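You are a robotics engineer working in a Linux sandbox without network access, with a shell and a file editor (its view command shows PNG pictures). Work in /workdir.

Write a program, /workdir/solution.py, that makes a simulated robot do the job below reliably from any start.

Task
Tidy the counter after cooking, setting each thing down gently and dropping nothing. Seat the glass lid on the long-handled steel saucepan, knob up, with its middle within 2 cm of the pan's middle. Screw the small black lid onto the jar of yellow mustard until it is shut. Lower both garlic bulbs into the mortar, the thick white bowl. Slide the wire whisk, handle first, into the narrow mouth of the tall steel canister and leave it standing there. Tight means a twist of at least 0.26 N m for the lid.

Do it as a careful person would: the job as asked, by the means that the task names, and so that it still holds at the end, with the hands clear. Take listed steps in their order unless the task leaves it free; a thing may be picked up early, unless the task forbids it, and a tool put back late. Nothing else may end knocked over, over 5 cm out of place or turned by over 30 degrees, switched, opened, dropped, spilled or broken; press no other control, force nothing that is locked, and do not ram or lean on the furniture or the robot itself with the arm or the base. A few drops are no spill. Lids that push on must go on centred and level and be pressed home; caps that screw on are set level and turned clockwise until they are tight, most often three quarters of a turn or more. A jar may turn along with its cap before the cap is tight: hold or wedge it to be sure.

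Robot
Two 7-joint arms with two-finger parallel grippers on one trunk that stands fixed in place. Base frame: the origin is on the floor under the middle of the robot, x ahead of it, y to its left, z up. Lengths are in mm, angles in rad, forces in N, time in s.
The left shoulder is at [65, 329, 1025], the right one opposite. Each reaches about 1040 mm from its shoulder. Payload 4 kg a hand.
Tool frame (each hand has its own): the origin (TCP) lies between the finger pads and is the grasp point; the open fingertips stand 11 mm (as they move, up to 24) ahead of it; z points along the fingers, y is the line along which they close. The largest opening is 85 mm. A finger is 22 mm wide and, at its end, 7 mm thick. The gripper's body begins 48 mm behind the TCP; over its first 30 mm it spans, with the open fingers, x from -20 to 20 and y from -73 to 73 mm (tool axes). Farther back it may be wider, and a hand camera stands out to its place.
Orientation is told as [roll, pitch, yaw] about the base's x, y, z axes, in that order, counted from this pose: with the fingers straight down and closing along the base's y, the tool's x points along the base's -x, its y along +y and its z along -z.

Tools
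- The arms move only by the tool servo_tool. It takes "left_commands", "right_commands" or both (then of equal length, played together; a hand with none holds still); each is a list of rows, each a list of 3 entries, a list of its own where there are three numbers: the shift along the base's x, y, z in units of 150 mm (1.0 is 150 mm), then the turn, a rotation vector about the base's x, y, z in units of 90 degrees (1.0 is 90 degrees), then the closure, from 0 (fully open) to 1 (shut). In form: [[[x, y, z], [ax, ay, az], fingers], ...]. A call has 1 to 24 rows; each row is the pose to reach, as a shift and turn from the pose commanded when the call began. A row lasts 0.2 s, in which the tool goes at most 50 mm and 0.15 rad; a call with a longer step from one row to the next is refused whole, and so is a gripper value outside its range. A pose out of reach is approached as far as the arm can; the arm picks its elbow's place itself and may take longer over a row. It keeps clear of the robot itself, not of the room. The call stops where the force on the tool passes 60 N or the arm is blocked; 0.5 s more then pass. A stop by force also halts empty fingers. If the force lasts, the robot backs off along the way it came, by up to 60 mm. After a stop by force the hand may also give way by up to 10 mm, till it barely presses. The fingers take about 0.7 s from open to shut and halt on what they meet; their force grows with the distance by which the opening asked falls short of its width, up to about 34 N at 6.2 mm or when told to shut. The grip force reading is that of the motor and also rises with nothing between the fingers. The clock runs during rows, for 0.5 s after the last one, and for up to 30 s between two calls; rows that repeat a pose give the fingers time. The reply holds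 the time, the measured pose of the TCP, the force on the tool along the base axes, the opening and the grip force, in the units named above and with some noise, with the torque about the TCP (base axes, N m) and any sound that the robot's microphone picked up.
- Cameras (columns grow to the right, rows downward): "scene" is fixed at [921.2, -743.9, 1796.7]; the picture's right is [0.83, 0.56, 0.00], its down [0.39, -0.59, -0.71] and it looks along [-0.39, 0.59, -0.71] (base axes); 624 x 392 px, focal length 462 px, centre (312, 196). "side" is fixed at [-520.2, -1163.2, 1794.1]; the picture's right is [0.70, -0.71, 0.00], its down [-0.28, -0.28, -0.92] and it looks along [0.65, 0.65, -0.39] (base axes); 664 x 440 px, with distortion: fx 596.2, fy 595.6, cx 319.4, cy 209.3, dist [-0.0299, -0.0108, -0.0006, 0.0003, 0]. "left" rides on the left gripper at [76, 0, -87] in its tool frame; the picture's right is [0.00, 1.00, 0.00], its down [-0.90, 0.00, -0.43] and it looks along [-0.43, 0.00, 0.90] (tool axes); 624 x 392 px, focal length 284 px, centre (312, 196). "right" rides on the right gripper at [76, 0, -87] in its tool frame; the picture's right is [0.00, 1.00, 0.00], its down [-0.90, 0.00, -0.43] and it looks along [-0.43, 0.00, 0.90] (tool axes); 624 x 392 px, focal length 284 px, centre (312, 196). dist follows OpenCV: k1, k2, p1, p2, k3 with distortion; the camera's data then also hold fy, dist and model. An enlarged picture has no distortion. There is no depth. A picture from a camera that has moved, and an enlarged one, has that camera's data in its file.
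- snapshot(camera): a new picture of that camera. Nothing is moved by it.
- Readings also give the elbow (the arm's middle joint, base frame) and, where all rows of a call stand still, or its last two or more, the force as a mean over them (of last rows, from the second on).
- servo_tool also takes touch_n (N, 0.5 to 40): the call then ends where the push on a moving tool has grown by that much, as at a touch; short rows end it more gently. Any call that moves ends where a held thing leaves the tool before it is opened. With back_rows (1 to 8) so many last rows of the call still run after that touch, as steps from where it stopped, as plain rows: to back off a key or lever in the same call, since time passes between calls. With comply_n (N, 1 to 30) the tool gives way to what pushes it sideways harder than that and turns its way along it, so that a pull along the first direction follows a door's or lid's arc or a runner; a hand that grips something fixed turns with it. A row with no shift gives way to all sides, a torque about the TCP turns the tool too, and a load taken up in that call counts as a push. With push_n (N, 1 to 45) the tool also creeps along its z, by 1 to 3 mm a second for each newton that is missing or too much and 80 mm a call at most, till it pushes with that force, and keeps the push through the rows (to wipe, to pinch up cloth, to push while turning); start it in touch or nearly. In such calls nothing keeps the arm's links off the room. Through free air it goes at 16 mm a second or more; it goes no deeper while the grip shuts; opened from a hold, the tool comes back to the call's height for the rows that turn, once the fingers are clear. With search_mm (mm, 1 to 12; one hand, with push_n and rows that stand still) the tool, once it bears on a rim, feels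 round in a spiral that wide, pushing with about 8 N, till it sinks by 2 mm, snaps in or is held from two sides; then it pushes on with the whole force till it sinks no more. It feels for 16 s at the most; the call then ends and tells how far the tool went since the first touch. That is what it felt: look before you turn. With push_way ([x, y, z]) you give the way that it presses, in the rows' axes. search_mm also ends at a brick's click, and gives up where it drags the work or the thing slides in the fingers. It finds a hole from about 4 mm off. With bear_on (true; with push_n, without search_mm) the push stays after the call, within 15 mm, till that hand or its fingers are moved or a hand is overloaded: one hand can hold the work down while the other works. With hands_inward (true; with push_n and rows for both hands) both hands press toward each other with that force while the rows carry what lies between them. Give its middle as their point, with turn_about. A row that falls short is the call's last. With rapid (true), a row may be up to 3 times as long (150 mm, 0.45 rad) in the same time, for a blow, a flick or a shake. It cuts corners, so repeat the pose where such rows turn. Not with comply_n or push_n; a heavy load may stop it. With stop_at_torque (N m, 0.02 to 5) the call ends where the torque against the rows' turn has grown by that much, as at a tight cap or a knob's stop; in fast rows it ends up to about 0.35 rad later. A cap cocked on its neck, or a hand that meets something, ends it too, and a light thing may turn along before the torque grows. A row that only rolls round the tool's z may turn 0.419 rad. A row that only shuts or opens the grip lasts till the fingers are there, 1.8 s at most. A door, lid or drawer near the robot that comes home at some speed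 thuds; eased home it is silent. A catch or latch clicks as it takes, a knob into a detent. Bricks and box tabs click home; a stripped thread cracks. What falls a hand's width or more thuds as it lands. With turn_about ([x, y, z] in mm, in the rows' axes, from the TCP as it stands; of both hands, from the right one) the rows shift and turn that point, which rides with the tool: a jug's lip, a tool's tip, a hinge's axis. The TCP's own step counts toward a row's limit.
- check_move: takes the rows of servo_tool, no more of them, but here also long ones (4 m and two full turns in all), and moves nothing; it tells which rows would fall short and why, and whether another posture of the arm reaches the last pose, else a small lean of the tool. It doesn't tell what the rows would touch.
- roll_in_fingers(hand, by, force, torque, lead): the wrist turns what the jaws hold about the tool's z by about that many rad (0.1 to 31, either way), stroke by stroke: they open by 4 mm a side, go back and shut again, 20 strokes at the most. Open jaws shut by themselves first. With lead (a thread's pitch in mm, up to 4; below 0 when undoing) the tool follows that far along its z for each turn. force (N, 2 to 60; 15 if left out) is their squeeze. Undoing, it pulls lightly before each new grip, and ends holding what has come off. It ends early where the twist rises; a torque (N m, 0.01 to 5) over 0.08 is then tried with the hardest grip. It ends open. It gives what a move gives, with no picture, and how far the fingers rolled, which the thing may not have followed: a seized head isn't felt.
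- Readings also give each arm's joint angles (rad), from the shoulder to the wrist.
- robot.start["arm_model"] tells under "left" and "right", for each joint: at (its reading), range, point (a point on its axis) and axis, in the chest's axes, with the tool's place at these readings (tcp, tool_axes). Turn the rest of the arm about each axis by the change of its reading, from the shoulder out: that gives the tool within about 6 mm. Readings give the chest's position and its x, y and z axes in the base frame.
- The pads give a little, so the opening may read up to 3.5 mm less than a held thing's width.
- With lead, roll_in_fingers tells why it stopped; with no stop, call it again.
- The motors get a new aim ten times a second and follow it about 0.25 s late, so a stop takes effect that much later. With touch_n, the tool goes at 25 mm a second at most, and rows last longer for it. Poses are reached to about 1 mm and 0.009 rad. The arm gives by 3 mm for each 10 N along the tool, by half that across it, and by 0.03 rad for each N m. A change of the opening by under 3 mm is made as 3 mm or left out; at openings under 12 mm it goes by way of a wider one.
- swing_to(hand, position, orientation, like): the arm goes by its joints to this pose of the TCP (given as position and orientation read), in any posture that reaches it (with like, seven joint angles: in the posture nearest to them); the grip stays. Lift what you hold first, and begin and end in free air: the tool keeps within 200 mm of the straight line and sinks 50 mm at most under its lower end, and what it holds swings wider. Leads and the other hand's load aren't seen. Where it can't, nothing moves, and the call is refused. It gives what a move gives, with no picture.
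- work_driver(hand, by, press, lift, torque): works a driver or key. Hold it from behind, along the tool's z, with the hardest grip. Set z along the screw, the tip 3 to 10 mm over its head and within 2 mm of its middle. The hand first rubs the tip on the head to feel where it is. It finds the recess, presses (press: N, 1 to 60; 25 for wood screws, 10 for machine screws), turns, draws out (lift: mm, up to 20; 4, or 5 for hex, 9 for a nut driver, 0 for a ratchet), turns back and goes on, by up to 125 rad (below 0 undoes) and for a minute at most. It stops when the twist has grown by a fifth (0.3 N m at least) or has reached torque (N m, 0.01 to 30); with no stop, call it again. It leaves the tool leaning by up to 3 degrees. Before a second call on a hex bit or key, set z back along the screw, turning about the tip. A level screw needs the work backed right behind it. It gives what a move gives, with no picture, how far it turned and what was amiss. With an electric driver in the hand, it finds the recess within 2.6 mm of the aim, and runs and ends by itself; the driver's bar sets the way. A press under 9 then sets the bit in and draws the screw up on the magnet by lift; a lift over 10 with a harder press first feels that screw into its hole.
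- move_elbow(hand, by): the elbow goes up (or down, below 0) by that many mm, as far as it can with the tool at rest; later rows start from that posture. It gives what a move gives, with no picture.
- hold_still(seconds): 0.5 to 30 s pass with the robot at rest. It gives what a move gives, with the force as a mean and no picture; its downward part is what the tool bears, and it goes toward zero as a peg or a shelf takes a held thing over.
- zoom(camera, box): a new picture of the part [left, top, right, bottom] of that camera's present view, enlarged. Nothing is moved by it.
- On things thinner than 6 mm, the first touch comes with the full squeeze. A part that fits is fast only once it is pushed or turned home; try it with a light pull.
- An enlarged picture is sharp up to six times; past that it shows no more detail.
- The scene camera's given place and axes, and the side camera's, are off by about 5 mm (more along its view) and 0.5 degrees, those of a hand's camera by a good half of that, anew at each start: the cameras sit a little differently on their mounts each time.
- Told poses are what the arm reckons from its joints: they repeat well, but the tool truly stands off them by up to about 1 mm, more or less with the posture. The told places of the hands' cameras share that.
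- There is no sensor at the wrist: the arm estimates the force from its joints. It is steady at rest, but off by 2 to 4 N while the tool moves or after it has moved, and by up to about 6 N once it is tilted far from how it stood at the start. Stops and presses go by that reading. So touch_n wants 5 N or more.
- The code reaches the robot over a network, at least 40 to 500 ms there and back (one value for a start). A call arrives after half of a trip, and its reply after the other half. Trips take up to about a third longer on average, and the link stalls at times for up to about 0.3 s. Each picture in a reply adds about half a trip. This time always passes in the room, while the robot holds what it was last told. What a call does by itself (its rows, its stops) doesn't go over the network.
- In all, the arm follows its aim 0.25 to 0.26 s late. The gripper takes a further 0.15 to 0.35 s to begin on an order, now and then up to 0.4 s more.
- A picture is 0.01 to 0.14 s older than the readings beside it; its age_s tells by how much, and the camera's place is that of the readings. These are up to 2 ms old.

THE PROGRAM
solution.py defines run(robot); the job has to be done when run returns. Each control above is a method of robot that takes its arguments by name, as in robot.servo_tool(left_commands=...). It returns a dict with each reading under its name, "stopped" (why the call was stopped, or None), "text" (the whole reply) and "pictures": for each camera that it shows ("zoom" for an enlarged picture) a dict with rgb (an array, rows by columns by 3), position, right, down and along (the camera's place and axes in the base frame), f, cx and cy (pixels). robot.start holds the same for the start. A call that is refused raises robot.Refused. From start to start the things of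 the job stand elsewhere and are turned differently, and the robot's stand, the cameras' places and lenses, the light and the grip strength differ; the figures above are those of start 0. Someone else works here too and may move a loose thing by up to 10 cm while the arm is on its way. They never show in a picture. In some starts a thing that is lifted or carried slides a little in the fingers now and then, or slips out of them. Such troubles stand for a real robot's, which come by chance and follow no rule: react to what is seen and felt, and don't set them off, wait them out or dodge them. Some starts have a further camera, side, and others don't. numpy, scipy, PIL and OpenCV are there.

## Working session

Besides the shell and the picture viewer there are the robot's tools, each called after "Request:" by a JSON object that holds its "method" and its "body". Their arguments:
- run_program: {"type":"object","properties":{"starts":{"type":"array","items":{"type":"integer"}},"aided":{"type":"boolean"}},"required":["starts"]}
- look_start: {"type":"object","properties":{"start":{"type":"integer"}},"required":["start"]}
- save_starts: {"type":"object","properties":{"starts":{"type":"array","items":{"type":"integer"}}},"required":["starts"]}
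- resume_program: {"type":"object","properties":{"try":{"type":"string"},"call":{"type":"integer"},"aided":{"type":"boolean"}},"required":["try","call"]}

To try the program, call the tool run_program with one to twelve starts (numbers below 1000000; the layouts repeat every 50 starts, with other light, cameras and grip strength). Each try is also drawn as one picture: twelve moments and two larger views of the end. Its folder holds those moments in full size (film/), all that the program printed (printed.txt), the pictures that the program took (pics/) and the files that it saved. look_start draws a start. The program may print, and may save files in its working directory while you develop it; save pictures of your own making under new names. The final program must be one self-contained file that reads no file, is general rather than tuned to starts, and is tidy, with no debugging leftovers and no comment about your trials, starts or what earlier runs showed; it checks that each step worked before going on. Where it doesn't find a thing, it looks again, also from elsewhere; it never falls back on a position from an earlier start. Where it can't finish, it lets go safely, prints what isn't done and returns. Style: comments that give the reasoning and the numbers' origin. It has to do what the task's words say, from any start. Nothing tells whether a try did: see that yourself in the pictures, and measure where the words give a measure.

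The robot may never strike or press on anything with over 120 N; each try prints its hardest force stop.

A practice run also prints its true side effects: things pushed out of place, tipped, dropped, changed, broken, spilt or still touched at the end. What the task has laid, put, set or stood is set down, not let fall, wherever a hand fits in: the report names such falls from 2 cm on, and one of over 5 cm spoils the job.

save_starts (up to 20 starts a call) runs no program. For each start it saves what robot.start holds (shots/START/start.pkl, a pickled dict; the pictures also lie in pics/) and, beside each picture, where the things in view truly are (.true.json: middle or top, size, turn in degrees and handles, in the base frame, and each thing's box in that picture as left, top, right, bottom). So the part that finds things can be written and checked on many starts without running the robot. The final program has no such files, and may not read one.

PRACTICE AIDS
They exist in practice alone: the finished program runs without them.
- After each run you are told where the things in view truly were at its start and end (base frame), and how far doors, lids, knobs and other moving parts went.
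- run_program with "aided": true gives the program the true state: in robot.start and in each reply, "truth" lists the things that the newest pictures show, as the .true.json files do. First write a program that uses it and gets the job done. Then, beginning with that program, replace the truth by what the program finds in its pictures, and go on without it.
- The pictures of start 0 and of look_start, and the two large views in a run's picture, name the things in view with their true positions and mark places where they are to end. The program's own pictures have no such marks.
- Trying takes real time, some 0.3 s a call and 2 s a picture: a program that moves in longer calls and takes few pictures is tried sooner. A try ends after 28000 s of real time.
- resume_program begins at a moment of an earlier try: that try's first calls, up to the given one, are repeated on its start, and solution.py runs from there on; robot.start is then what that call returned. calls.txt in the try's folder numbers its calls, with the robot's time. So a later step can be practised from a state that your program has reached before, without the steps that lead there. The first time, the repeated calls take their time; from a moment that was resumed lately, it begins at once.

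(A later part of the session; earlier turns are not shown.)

```bash
cd /workdir; wc -l src/*.py dev/*; cat src/a_head.py src/b_vision.py
```

```text
   141 src/a_head.py
   129 src/b_vision.py
   126 src/c_models.py
    41 src/d_calib.py
   131 src/e_arm.py
   323 src/f_world.py
   367 src/g_steps.py
    52 dev/base.py
    53 dev/baseq.py
    10 dev/chroma.py
    21 dev/data.py
    18 dev/e1.py
    31 dev/e2.py
    21 dev/e3.py
    18 dev/e4.py
    23 dev/e5.py
    18 dev/e6.py
    14 dev/e7.py
    34 dev/e8.py
     9 dev/ed.py
    14 dev/fing.py
    39 dev/fix.pkl
    24 dev/kin.py
    25 dev/lay.py
     3 dev/lg.sh
    10 dev/mont.py
    31 dev/off.py
    28 dev/prof.py
     6 dev/show.sh
    26 dev/t_cal.py
    37 dev/t_cal2.py
    41 dev/t_jar.py
    20 dev/t_rz.py
    16 dev/t_sur.py
    17 dev/t_vis.py
    11 dev/t_wh.py
    13 dev/tab.py
    22 dev/viz.py
    63 dev/wrap.py
  2026 total
"""Tidy the counter: glass lid on the pan, cap on the jar, garlic in the mortar, whisk in the canister.

The things are found by matching their measured outlines to the pictures of the two hand cameras.
Each is looked at again just before the hand commits to it, and each step is checked afterwards.
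Lengths are in mm and angles in degrees, unless a name or a comment says otherwise.
"""
import contextlib

import cv2
import numpy as np
from scipy.spatial.transform import Rotation

# Sizes, measured on the things themselves; heights count from the counter's top.
COUNTER = 915.0
LID_RADIUS, KNOB_RADIUS, KNOB_HEIGHT = 90.0, 20.3, 52.0
PAN_RADIUS, PAN_HEIGHT = 89.0, 97.0
LID_RISE = 86.0                  # the seated glass lid lies this far above the counter
JAR_RADIUS, JAR_HEIGHT = 30.0, 86.0
CAP_RADIUS, CAP_HEIGHT = 25.5, 13.0
CAP_RISE = 79.0                  # the black lid on the jar's neck, before it is screwed down by 3
GARLIC_RADIUS, GARLIC_MIDDLE = 24.0, 19.0
MORTAR_RADIUS, MORTAR_BORE, MORTAR_HEIGHT, MORTAR_FLOOR = 70.0, 61.0, 91.0, 30.0
CANISTER_RADIUS, CANISTER_HEIGHT, MOUTH_RADIUS = 29.0, 180.0, 20.4
WHISK_LENGTH, HANDLE_LENGTH, HANDLE_RADIUS = 294.0, 161.0, 9.0
TOASTER_HEIGHT = 190.0

X, Y, Z = np.eye(3)
CAMERA = np.array([76.0, 0.0, -87.0])    # in the tool frame


# ---------------------------------------------------------------- geometry

def turn(axis, degrees):
    """The rotation matrix for a turn about a unit axis."""
    return Rotation.from_rotvec(np.radians(degrees) * np.asarray(axis, float)).as_matrix()


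FINGERS_DOWN = np.diag([-1.0, 1.0, -1.0])  # the tool's axes at orientation [0, 0, 0]


def attitude(azimuth, tilt, lean=0.0):
    """The tool's axes when it points toward an azimuth, tilted up from straight down.

    The camera is then on the far, upper side, where it sees the counter ahead of the fingers.
    lean rolls the whole sideways, about the level line toward the azimuth.
    """
    return turn(Z, azimuth) @ turn(X, lean) @ turn(Y, -tilt) @ turn(Z, 180) @ FINGERS_DOWN


def pose_at(point, azimuth, tilt, lean=0.0, held=(0, 0, 0)):
    """A pose is [x, y, z, azimuth, tilt, lean]; this one brings a point of the tool frame to a point."""
    return np.array([*(point - attitude(azimuth, tilt, lean) @ held), azimuth, tilt, lean])


def shifted(pose, shift):
    return pose + [*shift, 0, 0, 0]


def backed(pose, distance):
    return shifted(pose, -distance * attitude(*pose[3:])[:, 2])


def in_room(points, pose):
    return pose[:3] + points @ attitude(*pose[3:]).T


def in_tool(points, pose):
    return (points - pose[:3]) @ attitude(*pose[3:])


def heading(degrees):
    return np.array([np.cos(np.radians(degrees)), np.sin(np.radians(degrees)), 0.0])


def bearing(vector):
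    return float(np.degrees(np.arctan2(vector[1], vector[0])))


def unit(vector):
    return vector / np.linalg.norm(vector, axis=-1, keepdims=True)


def apart(a, b):
    """The distance between two places as seen from above."""
    return float(np.hypot(a[0] - b[0], a[1] - b[1]))


def above(place, height):
    """The point (or points) this far above a place."""
    return place[..., :3] + height * Z


def spokes(count):
    """Level unit vectors all round."""
    angles = np.arange(count) * 2 * np.pi / count
    return np.stack([np.cos(angles), np.sin(angles), np.zeros(count)], -1)


def grid(*axes):
    return np.stack(np.meshgrid(*axes, indexing="ij"), -1).reshape(-1, len(axes))


def box_points(low, high, spacing=9.0):
    """Points on the faces of a box."""
    low, high = np.minimum(low, high), np.maximum(low, high)
    points = grid(*[np.linspace(a, b, int((b - a) / spacing) + 2) for a, b in zip(low, high)])
    return points[(np.isclose(points, low) | np.isclose(points, high)).any(1)]


def tube_points(start, end, radius, spacing=20.0):
    """Points on the side of a cylinder."""
    along = unit(end - start)
    side = unit(np.cross(along, X if abs(along[0]) < 0.8 else Y))
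    ring = radius * spokes(12)[:, :2] @ np.array([side, np.cross(along, side)])
    centres = np.linspace(start, end, int(np.linalg.norm(end - start) / spacing) + 2)
    return (centres[:, None] + ring).reshape(-1, 3)


def fingertip(opening):
    """How far the tips stand ahead of the TCP: they swing on 57 mm links, from 11 (open) to 25."""
    return np.sqrt(57.0 ** 2 - (opening / 2 - 4.9) ** 2) - 32.0


def hand_parts(opening):
    """The hand's convex parts as points in the tool frame, measured from pictures of it."""
    tip, half = fingertip(opening), opening / 2
    parts = [box_points([-20, -43, -105], [20, 43, -48]),        # palm
             box_points([65, -15, -117], [98, 15, -85]),         # camera
             box_points([35, -45, -173], [76, 45, -137]),        # the module behind the camera
             box_points([-58, -25, -122], [-38, 25, -85]),       # the box opposite the camera
             tube_points(-105 * Z, -165 * Z, 38), tube_points(-165 * Z, -310 * Z, 45)]
    rear = [np.interp(opening, [0, 51, 85], table) for table in ([57, 66, 68], [-70, -81, -92])]
    for side in (np.array([1, 1, 1]), np.array([1, -1, 1])):
        parts.append(side * box_points([-11, half, tip - 37], [11, half + 7.5, tip]))      # pad
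        parts.append(side * box_points([-8, half + 6, tip - 40], [8, half + 12.5, tip - 8]))
        outline = np.concatenate([np.linspace([half + 12.5, tip - 35], [half + 31, tip - 46], 4),
                                  np.linspace([half + 31, tip - 46], rear, 6)])
        knuckle = np.linspace([half + 7, tip - 38], [20, -62], 6)
        parts.append(side * np.array([[x, y, z] for reach, line in ((13.5, outline), (19.5, knuckle))
                                      for x in (-reach, 0, reach) for y, z in line]))
    return parts


# ---------------------------------------------------------------- pictures

def sample(image, pixels):
    """The image's values at any array of pixel places; zero outside the picture."""
    flat = pixels.reshape(-1, 2).astype(np.float32) - 0.5
    padded = np.pad(flat, ((0, -len(flat) % 512), (0, 0))).reshape(-1, 512, 2)
    values = cv2.remap(image, padded, None, cv2.INTER_LINEAR, borderMode=cv2.BORDER_CONSTANT)
    return values.reshape(-1, image.shape[2])[:len(flat)].reshape(*pixels.shape[:-1], -1)


class View:
    """One picture, to be read at points of the room. What the robot itself hides is left out."""

    def __init__(self, picture, hidden=(), fix=(0, 0, 0, 0)):
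        """fix corrects the told camera: a shift along its own axes and a roll about its view."""
        axes = np.array([picture["right"], picture["down"], picture["along"]], float)
        self.position = np.array(picture["position"], float) + np.array(fix[:3]) @ axes
        self.axes = turn(Z, fix[3]) @ axes
        self.focal, self.centre = picture["f"], np.array([picture["cx"], picture["cy"]], float)
        rgb = picture["rgb"].astype(np.float32) + 8   # the offset keeps the grain in black harmless
        clear = np.ones(rgb.shape[:2], np.uint8)
        for part in hidden:
            part = part[(part - self.position) @ self.axes[2] > 10]
            if len(part) > 2:
                outline = np.clip(self.pixels(part), -5000, 5000).astype(np.int32)
                cv2.fillConvexPoly(clear, cv2.convexHull(outline), 0)
        self.clear = cv2.erode(clear, np.ones((9, 9), np.uint8)).astype(np.float32)
        # The counter fills most of the brighter half of a picture, so it sets what counts as
        # white and as neutral, whatever the camera's gain and colour cast.
        light = rgb.mean(2)
        bright = light >= np.median(light)
        self.light = light / np.median(light[bright])
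        logs = np.log(cv2.GaussianBlur(rgb, (0, 0), 1.2))
        warmth = logs[..., 0] - (logs[..., 1] + logs[..., 2]) / 2
        self.warmth = warmth - np.median(warmth[bright])
        yellow = logs[..., 1] - logs[..., 2]
        self.yellow = yellow - np.median(yellow[bright])
        self.layers = {}

    def pixels(self, points):
        local = (points - self.position) @ self.axes.T
        return self.centre + self.focal * local[..., :2] / np.maximum(local[..., 2:], 1e-3)

    def sight(self, points):
        """The share of these points that lie in the picture and are not behind the robot."""
        return float(sample(self.stuff("black"), self.pixels(points))[..., 1].mean())

    def slopes(self, blur):
        """The brightness gradient, scaled so that it reads as the height of a step."""
        blur = round(2 * max(1.0, blur)) / 2
        if blur not in self.layers:
            soft = cv2.GaussianBlur(self.light, (0, 0), blur)
            gain = 2.5 * np.hypot(blur, 0.8) / 8
            self.layers[blur] = np.dstack([gain * cv2.Sobel(soft, cv2.CV_32F, 1, 0),
                                           gain * cv2.Sobel(soft, cv2.CV_32F, 0, 1),
                                           self.clear]).astype(np.float32)
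        return self.layers[blur]

    def stuff(self, name):
        """How much each pixel looks like a material, from 0 to 1."""
        if name not in self.layers:
            # Against the counter, garlic is warmer by 0.05 to 0.08 and mustard by over 0.4;
            # black plastic has under a third of its brightness and steel about two thirds.
            share = {"black": lambda: (0.48 - self.light) / 0.15,
                     "light": lambda: self.light / 1.5,
                     "mustard": lambda: (np.minimum(self.warmth, self.yellow) - 0.15) / 0.2,
                     "garlic": lambda: np.minimum(np.minimum((self.warmth - 0.02) / 0.03,
                                                             (0.19 - self.warmth) / 0.05),
                                                  (self.light - 0.45) / 0.15)}[name]()
            self.layers[name] = np.dstack([np.clip(share, 0, 1) * self.clear, self.clear]).astype(np.float32)
        return self.layers[name]


def pooled(readings):
    """The mean of (values, seen) over all views; a view of under 60 % of the points counts less."""
    total = sum(values.sum(-1) for values, _ in readings)
    return total / np.maximum(sum(seen.sum(-1) for _, seen in readings), 0.6 * readings[0][1].shape[-1])


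def edges(view, points, outward, slack, faint, sign):
    """How well an edge runs through each point, from -1 to 1, and whether the point is in sight.

    outward is the outline's normal at each point, slack the misfit (mm) to be forgiven and faint
    the step in brightness that counts as half an edge. With sign +1 the outer side must be the
    brighter, with -1 the darker; with 0 either will do.
    """
    pixels = view.pixels(points)
    normal = unit(view.pixels(points + 0.5 * outward) - pixels + 1e-6)
    distance = np.linalg.norm(points.reshape(-1, 3)[::97].mean(0) - view.position)
    found = sample(view.slopes(0.5 * slack * view.focal / distance), pixels)
    across = (found[..., :2] * normal).sum(-1)
    power = (found[..., :2] ** 2).sum(-1)
    if sign:
        value = sign * across / np.sqrt(power + 3 * faint ** 2)
    else:
        value = (2 * across ** 2 - power) / (power + faint ** 2)
    return value * found[..., 2], found[..., 2]


def share(views, points, name):
    """The share of these points (last axis but one) that show a material."""
    found = [sample(view.stuff(name), view.pixels(points)) for view in views]
    return pooled([(values[..., 0], values[..., 1]) for values in found])


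def rim(views, centres, radius, slack, faint, sign=0):
    """How well level circles about these centres match edges in the pictures."""
    outward = spokes(48 if radius > 40 else 24)
    return pooled([edges(view, centres[:, None] + radius * outward, outward, slack, faint, sign) for view in views])


def disc(views, centres, radius, name):
    """The share of level discs about these centres that shows a material."""
    return share(views, centres[:, None] + radius * np.concatenate([spokes(10), spokes(5) / 2]), name)


def climb(score, guess, steps, finest):
    """Refine a guess on ever finer grids, until the first step has shrunk to finest."""
    guess, steps = np.array(guess, float), np.array(steps, float)
    offsets = grid(*[np.arange(-2, 3) if step else [0] for step in steps])
    while True:
        tried = guess + offsets * steps
        scores = score(tried, steps[0])
        guess = tried[np.argmax(scores)]
        if steps[0] <= finest:
            return guess, float(scores.max())
        steps = steps / 2
```

```bash
cd /workdir; cat src/c_models.py src/d_calib.py src/e_arm.py
```

```text
# ---------------------------------------------------------------- what the things look like
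# A place is the middle of a thing's underside. Each model scores rows of candidate places from
# about 0 (nothing there) to 1; slack is the misfit (mm) that it forgives.

def like_cap(views, places, slack):
    top = above(places, 12)
    return disc(views, top, 20, "black") * rim(views, top, 24.3, slack, 0.12, +1)


def like_lid(views, places, slack):
    knob = above(places, 55)
    knob = disc(views, knob, 16, "black") * rim(views, knob, KNOB_RADIUS, slack, 0.08, +1)
    band = rim(views, above(places, 12), 82.5, max(slack, 3), 0.05)   # the steel band's inner edge
    return knob * np.clip(0.3 + 1.4 * band, 0, 1)


def like_pan(views, places, slack):
    # The flared lip's two edges, round an inside that is darker than the counter.
    slack = max(slack, 2)
    lip = rim(views, above(places, 93), 88, slack, 0.05) + rim(views, above(places, 84), 85, slack, 0.05, +1)
    return lip / 2 * np.clip((0.95 - 1.5 * disc(views, above(places, 60), 60, "light")) / 0.15, 0.3, 1)


def like_mortar(views, places, slack):
    # The rim is out of round by 2 mm and barely brighter than the counter, hence the wide slack
    # and the low threshold. Being white all through tells it from the pan and the glass lid.
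    slack = max(slack, 3)
    lip = rim(views, above(places, 90), 67.5, slack, 0.02) + rim(views, above(places, 82), 63, slack, 0.02, +1)
    dark = share(views, above(places, 90)[:, None] + 65 * spokes(24), "black")
    return lip / 2 * (1 - dark) * (1 - disc(views, above(places, 70), 50, "black")) ** 2


def like_canister(views, places, slack):
    mouth = above(places, CANISTER_HEIGHT)
    return disc(views, mouth, 16, "black") * rim(views, mouth, MOUTH_RADIUS, slack, 0.1, +1)


def like_jar(views, places, slack):
    # Mustard shows over the label, from 54 to 66 up; the glass lip is a thin dark ring at 84.
    slack, lip = max(slack, 2), above(places, 84)
    filling = np.minimum(disc(views, above(places, 62), 16, "mustard") / 0.75, 1)
    around = share(views, above(places, 56)[:, None] + 38 * spokes(16), "mustard")
    glass = (rim(views, lip, 22.8 + slack / 4, slack, 0.05, +1) + rim(views, lip, 20.3 - slack / 4, slack, 0.05, -1)
             + rim(views, above(places, 54), 29, slack, 0.05, +1))
    return filling * (1 - around) * 0.3 * (1 + glass)


def like_garlic(views, places, slack):
    # The floor is as warm as garlic, so the paler ground and the ring of shade round it count too.
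    middle, slack = above(places, 14), max(slack, 3)
    ground = share(views, middle[:, None] + 28 * spokes(16), "garlic")
    shade = rim(views, middle, 22, slack, 0.03, -1) + rim(views, above(places, 10), 28, slack, 0.02, +1)
    return disc(views, middle, 19, "garlic") * (1 - 0.8 * ground) * np.maximum(0.2 + 0.65 * shade, 0)


def like_toaster(views, places, slack):
    # Only an obstacle: two black slots in its top, 166 by 32, running away from the robot.
    top = above(places, TOASTER_HEIGHT)[:, None]
    slots = grid(np.linspace(-76, 76, 7), [-38, -18, 18, 38], [0])
    steel = np.concatenate([grid(np.linspace(-76, 76, 5), [-56, 0, 56], [0]),
                            grid([-102, -94, 94], [-36, -20, 20, 36], [0])])
    return share(views, top + slots, "black") * (1 - share(views, top + steel, "black")) ** 2


def like_whisk(views, butts, ways, slack):
    """Scores whisks that run from these butts along these unit vectors."""
    # The wires' outline: distance from the butt, half width.
    profile = np.array([[172, 5.5], [187, 9.5], [202, 13.5], [217, 17.5], [232, 21.5], [247, 25.3],
                        [262, 27.5], [274, 24.5], [285, 16], [291, 7]])
    slope = np.gradient(profile, axis=0)
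    slope /= np.linalg.norm(slope, axis=1, keepdims=True)
    stations = np.linspace(8, HANDLE_LENGTH - 8, 8)
    handle, wires = [], []
    for view in views:
        side = unit(np.cross(ways, butts + 150 * ways - view.position))[:, None]
        side = np.concatenate([side, -side], 1)[:, :, None]
        butt, way = butts[:, None, None], ways[:, None, None]

        def match(points, outward, faint, sign):
            outward = np.broadcast_to(outward, points.shape)
            shape = len(butts), -1, 3
            return edges(view, points.reshape(shape), outward.reshape(shape), slack, faint, sign)

        handle.append(match(butt + stations[:, None] * way + 6.5 * side, side, 0.03, 0))
        wires.append(match(butt + profile[:, :1] * way + (profile[:, 1:] + 0.4 * slack + 0.5) * side,
                           slope[:, :1] * side - slope[:, 1:] * way, 0.02, +1))
    return np.sqrt(np.maximum(pooled(handle), 0)) * pooled(wires)


def lying(places):
    """Butts and ways of whisks that lie at these places, each with its heading as a fourth number.

    The whisk rests on its butt and its wires, so it rises by 4 degrees.
    """
    angle = np.radians(places[..., 3])
    ways = unit(np.stack([np.cos(angle), np.sin(angle), np.full(angle.shape, 0.075)], -1))
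    return above(places, 19) - WHISK_LENGTH / 2 * ways, ways


def like_lying_whisk(views, places, slack):
    return like_whisk(views, *lying(places), max(slack, 2))


def whisk_guesses(views, low, high):
    """Places worth trying for a whisk: with its shade, the handle is a dark bar on the counter."""
    middle, span, guesses = np.add(low, high) / 2, apart(low, high) / 2, []
    for angle in range(-90, 90, 5):
        along, across = heading(angle), heading(angle + 90)
        places = [*middle, COUNTER] + grid(np.arange(-span, span, 36), np.arange(-span, span, 5)) @ [along, across]
        places = places[((places[:, :2] > low) & (places[:, :2] < high)).all(1)]
        line = above(places, 12)[:, None] + np.linspace(-50, 50, 4)[:, None] * along
        left, centre, right = [share(views, line + offset * across, "light") for offset in (24, 0, -24)]
        darker = np.minimum(left, right) - centre - np.abs(left - right) / 2
        guesses += [[*(bar + shift * heading(way)), way] for bar in places[np.argsort(-darker)[:6]]
                    for way in (angle, angle - np.copysign(180, angle)) for shift in range(30, 110, 10)]
    return np.array(guesses)


def front_edge(views):
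    """Where the counter begins (x): the wooden floor shows before it, with the colour of garlic."""
    xs = np.arange(300, 650, 3.0)
    line = grid(xs, np.linspace(-400, 300, 30), [COUNTER]).reshape(len(xs), -1, 3)
    floor = [share(views, line + offset * X, "garlic") for offset in (-18, -8, 8, 18)]
    return float(xs[np.argmax(floor[0] + floor[1] - floor[2] - floor[3])])


def camera_fix(picture, opening):
    """A hand camera's mounting error, from where the open fingertips show in its picture.

    The told camera is off by some 3 mm, more than the cap or the mortar forgives. The pads' dark
    outline has a known place and lies about as far away as the things to be gripped. The picture's
    camera must be given in the tool frame.
    """
    view, tip, half = View(picture), fingertip(opening), opening / 2
    lines = (([-11, half, tip - 29], [-11, half, tip - 6], -Y),                  # the pad's far edge
             ([-5, half, tip], [6, half, tip], -Y),                              # its end
             ([10, half + 2, tip - 2.1], [10, half + 5, tip - 2.1], Z),          # its rounded near corner
             ([11, half + 6.25, tip - 8], [11, half + 6.25, tip - 4], Y))        # its back

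    def finger(fixes, slack, side):
        total = 0
        for start, end, outward in lines:
            points = np.linspace(start, end, 10)
            points = np.array([points, points + unit(np.subtract(end, start)), points + outward]) * [1, side, 1]
            local = (points - view.position) @ view.axes.T - fixes[:, None, None, :3]
            # Picture places as complex numbers, so that a roll is a product.
            flat = (local[..., 0] + 1j * local[..., 1]) / local[..., 2] \
                * np.exp(1j * np.radians(fixes[:, 3]))[:, None, None]
            normal = 1j * (flat[:, 1] - flat[:, 0])
            normal *= np.sign((normal.conj() * (flat[:, 2] - flat[:, 0])).real) / abs(normal)
            pixels = view.centre + view.focal * np.stack([flat[:, 0].real, flat[:, 0].imag], -1)
            slope = sample(view.slopes(2 * slack), pixels)
            total = total + (slope[..., 0] * normal.real + slope[..., 1] * normal.imag).mean(-1)
        return np.maximum(total, 0)

    # Searching along the line of sight to the fingers, 1 in 4 below the camera's own axis, keeps
    # their place in the picture and their size apart.
    shear = np.eye(4)
    shear[2, 1] = 0.25

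    def score(tried, slack):
        return finger(tried @ shear, slack, 1) * finger(tried @ shear, slack, -1)

    coarse = grid(*[np.arange(-8, 8.1, 0.8)] * 2, np.arange(-12, 12.1, 1.5), [0])
    return climb(score, coarse[np.argmax(score(coarse, 1.0))], [0.5, 0.5, 1.0, 0.25], 0.04)[0] @ shear


# ---------------------------------------------------------------- the arms

class Trouble(Exception):
    """Something is not as planned: the step has to begin again, with a fresh look."""


def eased(*poses, speed=40.0):
    """Rows (mm each at the most) along a line of poses that start and end softly."""
    poses = np.array(poses)
    steps = np.diff(poses, axis=0)
    effort = np.maximum(np.linalg.norm(steps[:, :3], axis=1) / speed, np.linalg.norm(steps[:, 3:], axis=1) / 7)
    effort = np.concatenate([[0], np.cumsum(effort + 1e-6)])
    time = np.linspace(0, 1, int(1.5 * effort[-1] + (2 if effort[-1] < 0.02 else 4)))[1:]
    done = (3 * time ** 2 - 2 * time ** 3) * effort[-1]    # peaks at 1.5 times the mean speed
    return list(np.stack([np.interp(done, effort, column) for column in poses.T], -1))


class Arm:
    UPPER, FORE, HAND = 420.8, 314.3, 309.5    # shoulder to elbow to wrist to TCP, from the arm model
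    STRETCH = 724.0                            # shoulder to wrist, 11 short of a straight arm

    def __init__(self, robot, readings, name, side):
        self.robot, self.readings, self.name = robot, readings, name
        self.shoulder = np.array([60.0, 330.0 * side, 1025.0])
        self.home = pose_at([430, 420 * side, 1285], 0, 42)    # clear of the other hand's work
        self.closure, self.fix = 0.0, np.zeros(4)
        self.load = np.empty((0, 3))    # the outline of what it carries, in the tool frame
        self.taken_at = None            # the pose at which that can be put back
        self.engaged = False            # it has a part in the present step and must stay where it is

    def call(self, control, **arguments):
        try:
            reply = getattr(self.robot, control)(**arguments)
        except self.robot.Refused as refusal:
            raise Trouble(f"{control} was refused: {refusal}") from None
        self.readings.update(reply)
        return reply

    def reading(self, name):
        return np.array(self.readings[f"{self.name}_{name}"], float)

    @property
    def opening(self):
        return float(np.clip(self.reading("gripper_width"), 0, 85))

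    @property
    def pose(self):
        axes = Rotation.from_euler("xyz", self.reading("orientation")).as_matrix() @ FINGERS_DOWN
        azimuth, lean, pitch = Rotation.from_matrix(axes @ attitude(0, 0).T).as_euler("ZXY", degrees=True)
        return np.array([*self.reading("position"), azimuth, -pitch, lean])

    def parts(self):
        """The hand and the forearm where they are now, as convex sets of points."""
        pose = self.pose
        forearm = tube_points(backed(pose, self.HAND)[:3], self.reading("elbow"), 46)
        return [in_room(part, pose) for part in hand_parts(self.opening)] + [forearm]

    def reaches(self, pose):
        """Whether a pose can be held with the elbow up and the wrist bent by under 110 (of 117)."""
        line = backed(pose, self.HAND)[:3] - self.shoulder
        length, line = np.linalg.norm(line), unit(line)
        if not 290 < length < self.STRETCH:
            return False
        bend = np.arccos((length ** 2 + self.FORE ** 2 - self.UPPER ** 2) / (2 * length * self.FORE))
        forearm = np.cos(bend) * line - np.sin(bend) * unit(Z - line[2] * line)
        return forearm @ attitude(*pose[3:])[:, 2] > np.cos(np.radians(110))

    def within_reach(self, pose):
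        """The pose, drawn toward the shoulder at the same height if it is too far away."""
        line = backed(pose, self.HAND)[:3] - self.shoulder
        excess = np.hypot(*line[:2]) - np.sqrt(max(self.STRETCH ** 2 - line[2] ** 2, 1))
        return shifted(pose, -max(excess, 0) * unit(line * [1, 1, 0]))

    def play(self, poses, **guard):
        """Send poses as rows, 24 to a call; tells why it stopped, if it did."""
        start = self.pose
        for first in range(0, len(poses), 24):
            back, rows = attitude(*start[3:]).T, []
            for pose in poses[first:first + 24]:
                rotation = Rotation.from_matrix(attitude(*pose[3:]) @ back).as_rotvec()
                rows.append([((pose - start)[:3] / 150).tolist(), (rotation / (np.pi / 2)).tolist(), self.closure])
            stopped = self.call("servo_tool", **{f"{self.name}_commands": rows}, **guard)["stopped"]
            if stopped:
                return stopped
            start = pose
        return None

    def follow(self, poses):
        stopped = self.play(poses)
        if stopped or np.linalg.norm((self.pose - poses[-1])[:3]) > 10:
            raise Trouble(f"the {self.name} hand did not get there: {stopped or 'out of reach'}")

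    def move(self, goal, speed=30.0):
        self.follow(eased(self.pose, goal, speed=speed))

    def creep(self, goal, step=2.0, force=6.0):
        """Go slowly toward a pose; tells whether a touch ended that early."""
        start = self.pose
        rows = np.linspace(start, goal, int(np.linalg.norm((goal - start)[:3]) / step) + 2)[1:]
        stopped = self.play(list(rows), touch_n=force)
        if stopped and "as much as was asked" not in stopped:
            raise Trouble(f"the {self.name} hand was stopped: {stopped}")
        return bool(stopped)

    def feel(self, goal, expected, step=2.0):
        """Creep to a pose, or to a touch that is within the expected distance of it or comes twice.

        The force is only estimated and now and then shows a touch where there is none.
        Tells how far short of the pose the hand stopped.
        """
        way, before = unit((goal - self.pose)[:3]), np.inf
        for _ in range(5):
            touched = self.creep(goal, step)
            short = float((goal - self.pose)[:3] @ way)
            if not touched or short < expected or abs(short - before) < 2.5:
                break
            before = short
            self.move(shifted(goal, -(short + 4) * way))
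        return short if touched else 0.0

    def open_to(self, opening):
        self.closure = float(np.clip(1 - opening / 85, 0, 1))
        self.play([self.pose])

    def swing(self, pose, wrist=1.2):
        """Go by the joints, in free air, to a posture with the elbow up and this bend of the wrist."""
        orientation = Rotation.from_matrix(attitude(*pose[3:]) @ FINGERS_DOWN).as_euler("xyz")
        self.call("swing_to", hand=self.name, position=pose[:3].tolist(), orientation=orientation.tolist(),
                  like=[0, 0, 0, 1.5, 0, wrist, 0])
```

```bash
cd /workdir; cat src/f_world.py
```

```text
# ---------------------------------------------------------------- the counter and what is on it

# Seen from near, the things score over 0.75 and look-alikes under 0.58.
SURE, LIKELY = 0.6, 0.42
NUDGE = 105.0    # how far someone else may have moved a thing
STAGE = pose_at([600, -200, 1265], 15, 92)    # where the right wrist changes between bent down and bent up


class Thing:
    """A round thing. Its shape is a set of upright tubes round it, as (radius, height, bore)."""

    def __init__(self, name, model, *shape):
        self.name, self.model, self.shape = name, model, list(shape)
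        self.place = None     # unknown, or in a hand
        self.score = 0.0      # in the last look
        self.ruled_out = []   # where it seemed to be from afar, but was not

    def posts(self, place):
        """Its tubes as rows of x, y, top, radius, bore."""
        return np.array([[*above(place, height), radius, bore] for radius, height, bore in self.shape])

    def outline(self, place):
        posts = self.posts(place)
        rings = (posts[:, None, :3] + posts[:, 3, None, None] * spokes(16)).reshape(-1, 3)
        return np.concatenate([rings, rings * [1, 1, 0] + place[2] * Z])

    def guesses(self, views, low, high):
        return grid(np.arange(low[0], high[0], 4.0), np.arange(low[1], high[1], 4.0), [COUNTER])

    def refine(self, views, guess):
        """The best fit within some 15 mm of a guess, as (score, place)."""
        steps = [4, 4, 0, 1.6][:len(guess)]
        place, _ = climb(lambda tried, slack: self.model(views, tried, slack), guess, steps, 0.3)
        return float(self.model(views, place[None], 3.0)[0]), place

    def search(self, views, low, high, count):
        """The best fits within a rectangle, the best first."""
        places, found = self.guesses(views, low, high), []
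        scores = np.concatenate([self.model(views, part, 4.0 if part.shape[1] == 3 else 7.0)
                                 for part in np.array_split(places, len(places) // 4000 + 1)])
        for _ in range(count):
            peak = places[np.argmax(scores)]
            scores[np.linalg.norm(places - peak, axis=1) < 30] = -1
            found.append(self.refine(views, peak))
        return sorted(found, key=lambda fit: -fit[0])


class Whisk(Thing):
    def posts(self, place):
        butt, way = lying(place)
        stations = np.linspace(9, WHISK_LENGTH - 22, 14)
        radii = np.interp(stations, [HANDLE_LENGTH, 190, 262], [HANDLE_RADIUS + 2, 12, 28])
        return np.array([[*(butt + station * way + radius * Z), radius, 0] for station, radius in zip(stations, radii)])

    def guesses(self, views, low, high):
        return whisk_guesses(views, np.subtract(low, 40), np.add(high, 40))


class Toaster(Thing):
    def posts(self, place):
        # 268 by 176, with the lever standing 30 out toward the robot.
        body = [[*(place + corner), 50, 0] for corner in grid(np.linspace(-90, 90, 4), [-43, 43], [TOASTER_HEIGHT])]
        return np.array(body + [[*(place + [-145, 0, 160]), 22, 0]])


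def gap(points, posts):
    """The least distance between any of the points and any of the posts; below 0 if one is inside."""
    points = points[points[:, 2] < posts[:, 2].max(initial=0) + 40]
    off_axis = np.hypot(points[:, None, 0] - posts[:, 0], points[:, None, 1] - posts[:, 1])
    beside = np.maximum(off_axis - posts[:, 3], np.where(posts[:, 4] > 0, posts[:, 4] - off_axis, -np.inf))
    over = points[:, None, 2] - posts[:, 2]
    return float(np.where((beside > 0) & (over > 0), np.hypot(beside, over), np.maximum(beside, over)).min(initial=40))


def headroom(points, posts, margin):
    """How far the points are above all posts that come within a margin of them, and the counter."""
    off_axis = np.hypot(points[:, None, 0] - posts[:, 0], points[:, None, 1] - posts[:, 1])
    near = (off_axis < posts[:, 3] + margin) & (off_axis > posts[:, 4] - margin)
    return float((points[:, 2] - np.where(near, posts[:, 2], COUNTER).max(1, initial=COUNTER)).min())


class Kitchen:
    """The two arms, and where the things were last seen."""

    def __init__(self, robot):
        self.robot, readings = robot, dict(robot.start)
        self.arms = self.left, self.right = Arm(robot, readings, "left", 1), Arm(robot, readings, "right", -1)
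        self.lid = Thing("glass lid", like_lid, (LID_RADIUS, 22, 0), (60, 34, 0), (KNOB_RADIUS, 58, 0))
        self.pan = Thing("saucepan", like_pan, (PAN_RADIUS, PAN_HEIGHT, 0))
        self.cap = Thing("black lid", like_cap, (CAP_RADIUS, CAP_HEIGHT, 0))
        self.jar = Thing("jar", like_jar, (JAR_RADIUS, 66, 0), (CAP_RADIUS, JAR_HEIGHT + 6, 0))
        self.bulbs = [Thing("garlic", like_garlic, (GARLIC_RADIUS, 30, 0), (13, 44, 0)) for _ in range(2)]
        self.mortar = Thing("mortar", like_mortar, (MORTAR_RADIUS, MORTAR_HEIGHT, MORTAR_BORE))
        self.whisk = Whisk("whisk", like_lying_whisk)
        self.canister = Thing("canister", like_canister, (CANISTER_RADIUS, CANISTER_HEIGHT, 0))
        self.toaster = Toaster("toaster", like_toaster)
        # The plainest to see come first, since a later one may not overlap them.
        self.things = [self.toaster, self.lid, self.pan, self.canister, self.cap, self.jar, self.mortar,
                       self.whisk, *self.bulbs]
        self.edge = None     # of the counter, toward the robot
        self.spare = None    # a place that is known to be bare counter: where the glass lid lay

    def posts(self, *without):
        standing = [thing for thing in self.things if thing.place is not None and thing not in without]
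        return np.concatenate([thing.posts(thing.place) for thing in standing] + [np.empty((0, 5))])

    def possible(self, thing, place):
        """Whether a thing can be there: on the counter, and not in the place of another."""
        own, others = thing.posts(place), self.posts(thing)
        between = np.hypot(own[:, None, 0] - others[:, 0], own[:, None, 1] - others[:, 1])
        return place[0] > self.edge - 15 and (between > own[:, None, 3] + others[:, 3] - 16).all()

    # ---- looking

    def pictures(self, *arms):
        self.left.call("hold_still", seconds=0.5)    # the arm settles by up to 3 mm after a move
        return [self.left.call("snapshot", camera=arm.name)["pictures"][arm.name] for arm in arms]

    def hidden(self, loads=True):
        return [part for arm in self.arms for part in arm.parts() + [in_room(arm.load, arm.pose)] * loads]

    def look(self, *arms, at=None):
        """Take pictures, measure one thing in them, and note any other that has been moved."""
        views = [View(picture, self.hidden(), arm.fix) for arm, picture in zip(arms, self.pictures(*arms))]
        for thing in self.things:
            if thing.place is not None:
                thing.score, place = self.track(thing, views)
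                if thing.score > LIKELY and thing is at or thing.score > SURE and apart(place, thing.place) > 8:
                    thing.place = place
        return views

    def track(self, thing, views):
        """The best fit for a thing at or about its last place, as (score, place)."""
        # From afar or from the side, heights and distances are too easily mixed up.
        views = [view for view in views if view.sight(thing.outline(thing.place)) > 0.3
                 and apart(view.position, thing.place) < min(1.8 * (view.position[2] - COUNTER), 450)]
        if not views:
            return 0.0, thing.place
        near = thing.refine(views, thing.place)
        if near[0] > SURE:
            return near
        fits = thing.search(views, thing.place[:2] - NUDGE - 15, thing.place[:2] + NUDGE + 15, 3)
        return next((fit for fit in fits if fit[0] > SURE and self.possible(thing, fit[1])), near)

    def has_moved(self, thing, *arms, by=4.0):
        """Look at a thing from where the hands are; tells whether it is elsewhere than thought."""
        before = thing.place
        for _ in range(2):    # it may be half hidden while someone moves it
            self.look(*arms, at=thing)
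            if thing.score > LIKELY:
                return apart(thing.place, before) > by
        thing.ruled_out.append(before)
        thing.place = None
        raise Trouble(f"the {thing.name} is not where it seemed to be")

    def survey(self, attempt):
        """Find all things from four places above the counter, other ones at each attempt."""
        x, tilt, aside = ((520, 45, 0), (570, 42, 60), (480, 49, -50))[attempt % 3]
        shots = {arm: [] for arm in self.arms}
        for arm, stations in ((self.left, ((280, 0), (40, -10))), (self.right, ((-140, 10), (-380, 0)))):
            for y, azimuth in stations:
                self.travel(arm, pose_at([x, y + aside, 1290], azimuth, tilt))
                shots[arm].append((*self.pictures(arm), arm.pose, self.hidden()))
            if not arm.fix.any():
                self.calibrate(arm, shots[arm])
        views = [View(picture, hidden, arm.fix) for arm in self.arms for picture, _, hidden in shots[arm]]
        self.edge = self.edge or front_edge(views)
        for thing in self.things:
            if thing.place is not None:
                thing.score, place = thing.refine(views, thing.place)
                thing.place = place if thing.score > LIKELY else None
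        for thing in self.things:
            if thing.place is None:
                # Past 440 from the edge stand the crock and the kitchen roll; no hand goes there.
                fits = thing.search(views, (self.edge - 15, -650), (self.edge + 440, 520), 6)
                thing.score, thing.place = next(
                    (fit for fit in fits if fit[0] > 0.3 and self.possible(thing, fit[1])
                     and (fit[0] > SURE or all(apart(fit[1], place) > 25 for place in thing.ruled_out))), (0.0, None))
        for thing in [thing for thing in self.things if 0 < thing.score < SURE and thing is not self.toaster]:
            with contextlib.suppress(Trouble):
                self.inspect(thing)

    def calibrate(self, arm, shots):
        # In the mean of several pictures the background fades and the fingers stay.
        picture, pose, _ = shots[0]
        mean = dict(picture, position=in_tool(np.array(picture["position"]), pose),
                    rgb=np.mean([self.robot.start["pictures"][arm.name]["rgb"]] + [shot[0]["rgb"] for shot in shots], 0))
        for axis in ("right", "down", "along"):
            mean[axis] = np.array(picture[axis]) @ attitude(*pose[3:])
        arm.fix = camera_fix(mean, arm.opening)

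    def need(self, *things):
        for thing in things:
            if thing.place is None:
                raise Trouble(f"the {thing.name} is not to be seen")

    def inspect(self, thing):
        """Have a close look at a thing with the nearer hand, until it is seen at rest."""
        self.need(thing)
        arm = min(self.arms, key=lambda arm: apart(arm.shoulder, thing.place))
        top = thing.outline(thing.place)
        target = np.array([*thing.place[:2], top[:, 2].max()])
        poses = [pose_at(target, bearing(target - arm.shoulder), tilt, held=140 * Z) for tilt in range(25, 60, 5)]
        poses = [self.lifted(arm, pose, 25) for pose in poses]
        self.travel(arm, arm.within_reach(next((pose for pose in poses if arm.reaches(pose)), poses[-1])))
        for _ in range(6):
            if not self.has_moved(thing, arm, by=6):
                break

    # ---- moving

    def lifted(self, arm, pose, margin):
        """The pose, raised till the hand and its load are 15 above all that is within a margin."""
        body = np.concatenate(hand_parts(arm.opening) + [arm.load])
        return shifted(pose, max(15 - headroom(in_room(body, pose), self.posts(), margin), 0) * Z)

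    def travel(self, arm, goal):
        """Go up, over and down to a pose, high enough even if something is moved meanwhile."""
        for other in self.arms:
            if other is not arm and not other.engaged and goal is not arm.home:
                self.park(other)
        start = arm.pose
        if np.abs(goal - start).max() < 12:
            return arm.move(goal)
        path = np.array([self.lifted(arm, pose, NUDGE) for pose in np.linspace(start, goal, 13)])
        for first in range(len(path)):    # no dips between the high places
            for last in range(first + 2, len(path)):
                span = path[first:last + 1, 2]
                span[:] = np.maximum(span, np.linspace(span[0], span[-1], len(span)))
        path = [arm.within_reach(pose) for pose in path]
        return arm.follow(eased(start, path[0], speed=30) + eased(*path) + eased(path[-1], goal, speed=30))

    def park(self, arm):
        if np.abs(arm.pose - arm.home).max() < 8:
            return
        if arm.reading("joint angles")[5] < 0:    # a wrist that is bent upward has to swing back
            self.travel(arm, STAGE if arm is self.right else arm.home)
            arm.swing(arm.home)
        else:
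            self.travel(arm, arm.home)
        arm.open_to(85)

    def best_grip(self, thing, options, opening):
        """Of (cost, arm, pose), the one with the most room on the way in; 14 mm are enough."""
        hand, posts = np.concatenate(hand_parts(opening)), self.posts(thing)
        best, choice = -np.inf, None
        for cost, arm, pose in sorted(options, key=lambda option: option[0]):
            if 14 - cost <= best:
                break
            if arm.reaches(pose) and arm.reaches(backed(pose, 100)):
                swept = np.concatenate([in_room(hand, backed(pose, distance)) for distance in (0, 33, 66, 100)])
                room = min(gap(swept, posts), 14)
                if room > 2 and swept[:, 2].min() > COUNTER + 2 and room - cost > best:
                    best, choice = room - cost, (arm, pose)
        if not choice:
            raise Trouble(f"there is no room to grip the {thing.name}")
        return choice

    def grip(self, thing, options, opening, width):
        """Close a hand on a thing and tell which. options gives the ways to grip it at a place."""
        def aimed_anew():
            alike = min((option for option in options(thing.place) if option[1] is arm),
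                        key=lambda option: np.abs(option[2] - pose)[3:].sum())
            return self.best_grip(thing, [alike], opening)[1]

        self.need(thing)
        for _ in range(6):
            arm, pose = self.best_grip(thing, options(thing.place), opening)
            self.travel(arm, backed(pose, 100))
            arm.open_to(opening)
            if self.has_moved(thing, arm, by=10):
                continue
            pose = aimed_anew()
            arm.move(backed(pose, 50))
            if self.has_moved(thing, arm):
                arm.move(backed(pose, 100))
                continue
            pose = aimed_anew()
            arm.move(backed(pose, 35))
            if arm.feel(pose, 3, step=4) > 4:
                arm.move(backed(pose, 100))
                raise Trouble(f"the hand met something on its way to the {thing.name}")
            arm.open_to(0)
            if abs(arm.opening - width) > 8:
                arm.open_to(opening)
                arm.move(backed(pose, 100))
                raise Trouble(f"the fingers did not close on the {thing.name}")
            arm.engaged = True
            return arm
        raise Trouble(f"the {thing.name} does not stay in its place")

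    def pick(self, thing, options, opening, width):
        """Grip a thing and lift it clear of the counter; tells the arm and the thing's place in the tool."""
        arm = self.grip(thing, options, opening, width)
        arm.taken_at, arm.load = arm.pose, in_tool(thing.outline(thing.place), arm.pose)
        foot = in_tool(thing.place[:3], arm.pose)
        thing.place = None
        arm.move(shifted(arm.pose, 20 * Z), speed=10)
        return arm, foot

    def set_down(self, arm, pose):
        """Lower the load from above a pose at which it should just rest; tells how much higher it did."""
        arm.move(shifted(pose, 22 * Z))
        return arm.feel(shifted(pose, -12 * Z), 17) - 12

    def release(self, arm, by, away):
        """Open the fingers by so much, and withdraw by this shift."""
        arm.open_to(arm.opening + by)
        arm.load, arm.taken_at, arm.engaged = np.empty((0, 3)), None, False
        arm.move(shifted(arm.pose, away))

    def let_go(self, arm):
        """Whatever the hand was doing: put back what it carries, open it and take it out of the way."""
        arm.call("hold_still", seconds=0.5)
        if arm.taken_at is not None and arm.opening > 10:
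            self.travel(arm, shifted(arm.taken_at, 40 * Z))
            self.set_down(arm, arm.taken_at)
        if arm.closure == 1:
            self.release(arm, 16, (backed(arm.pose, 50) - arm.pose)[:3])
        arm.engaged = False
        self.park(arm)
```

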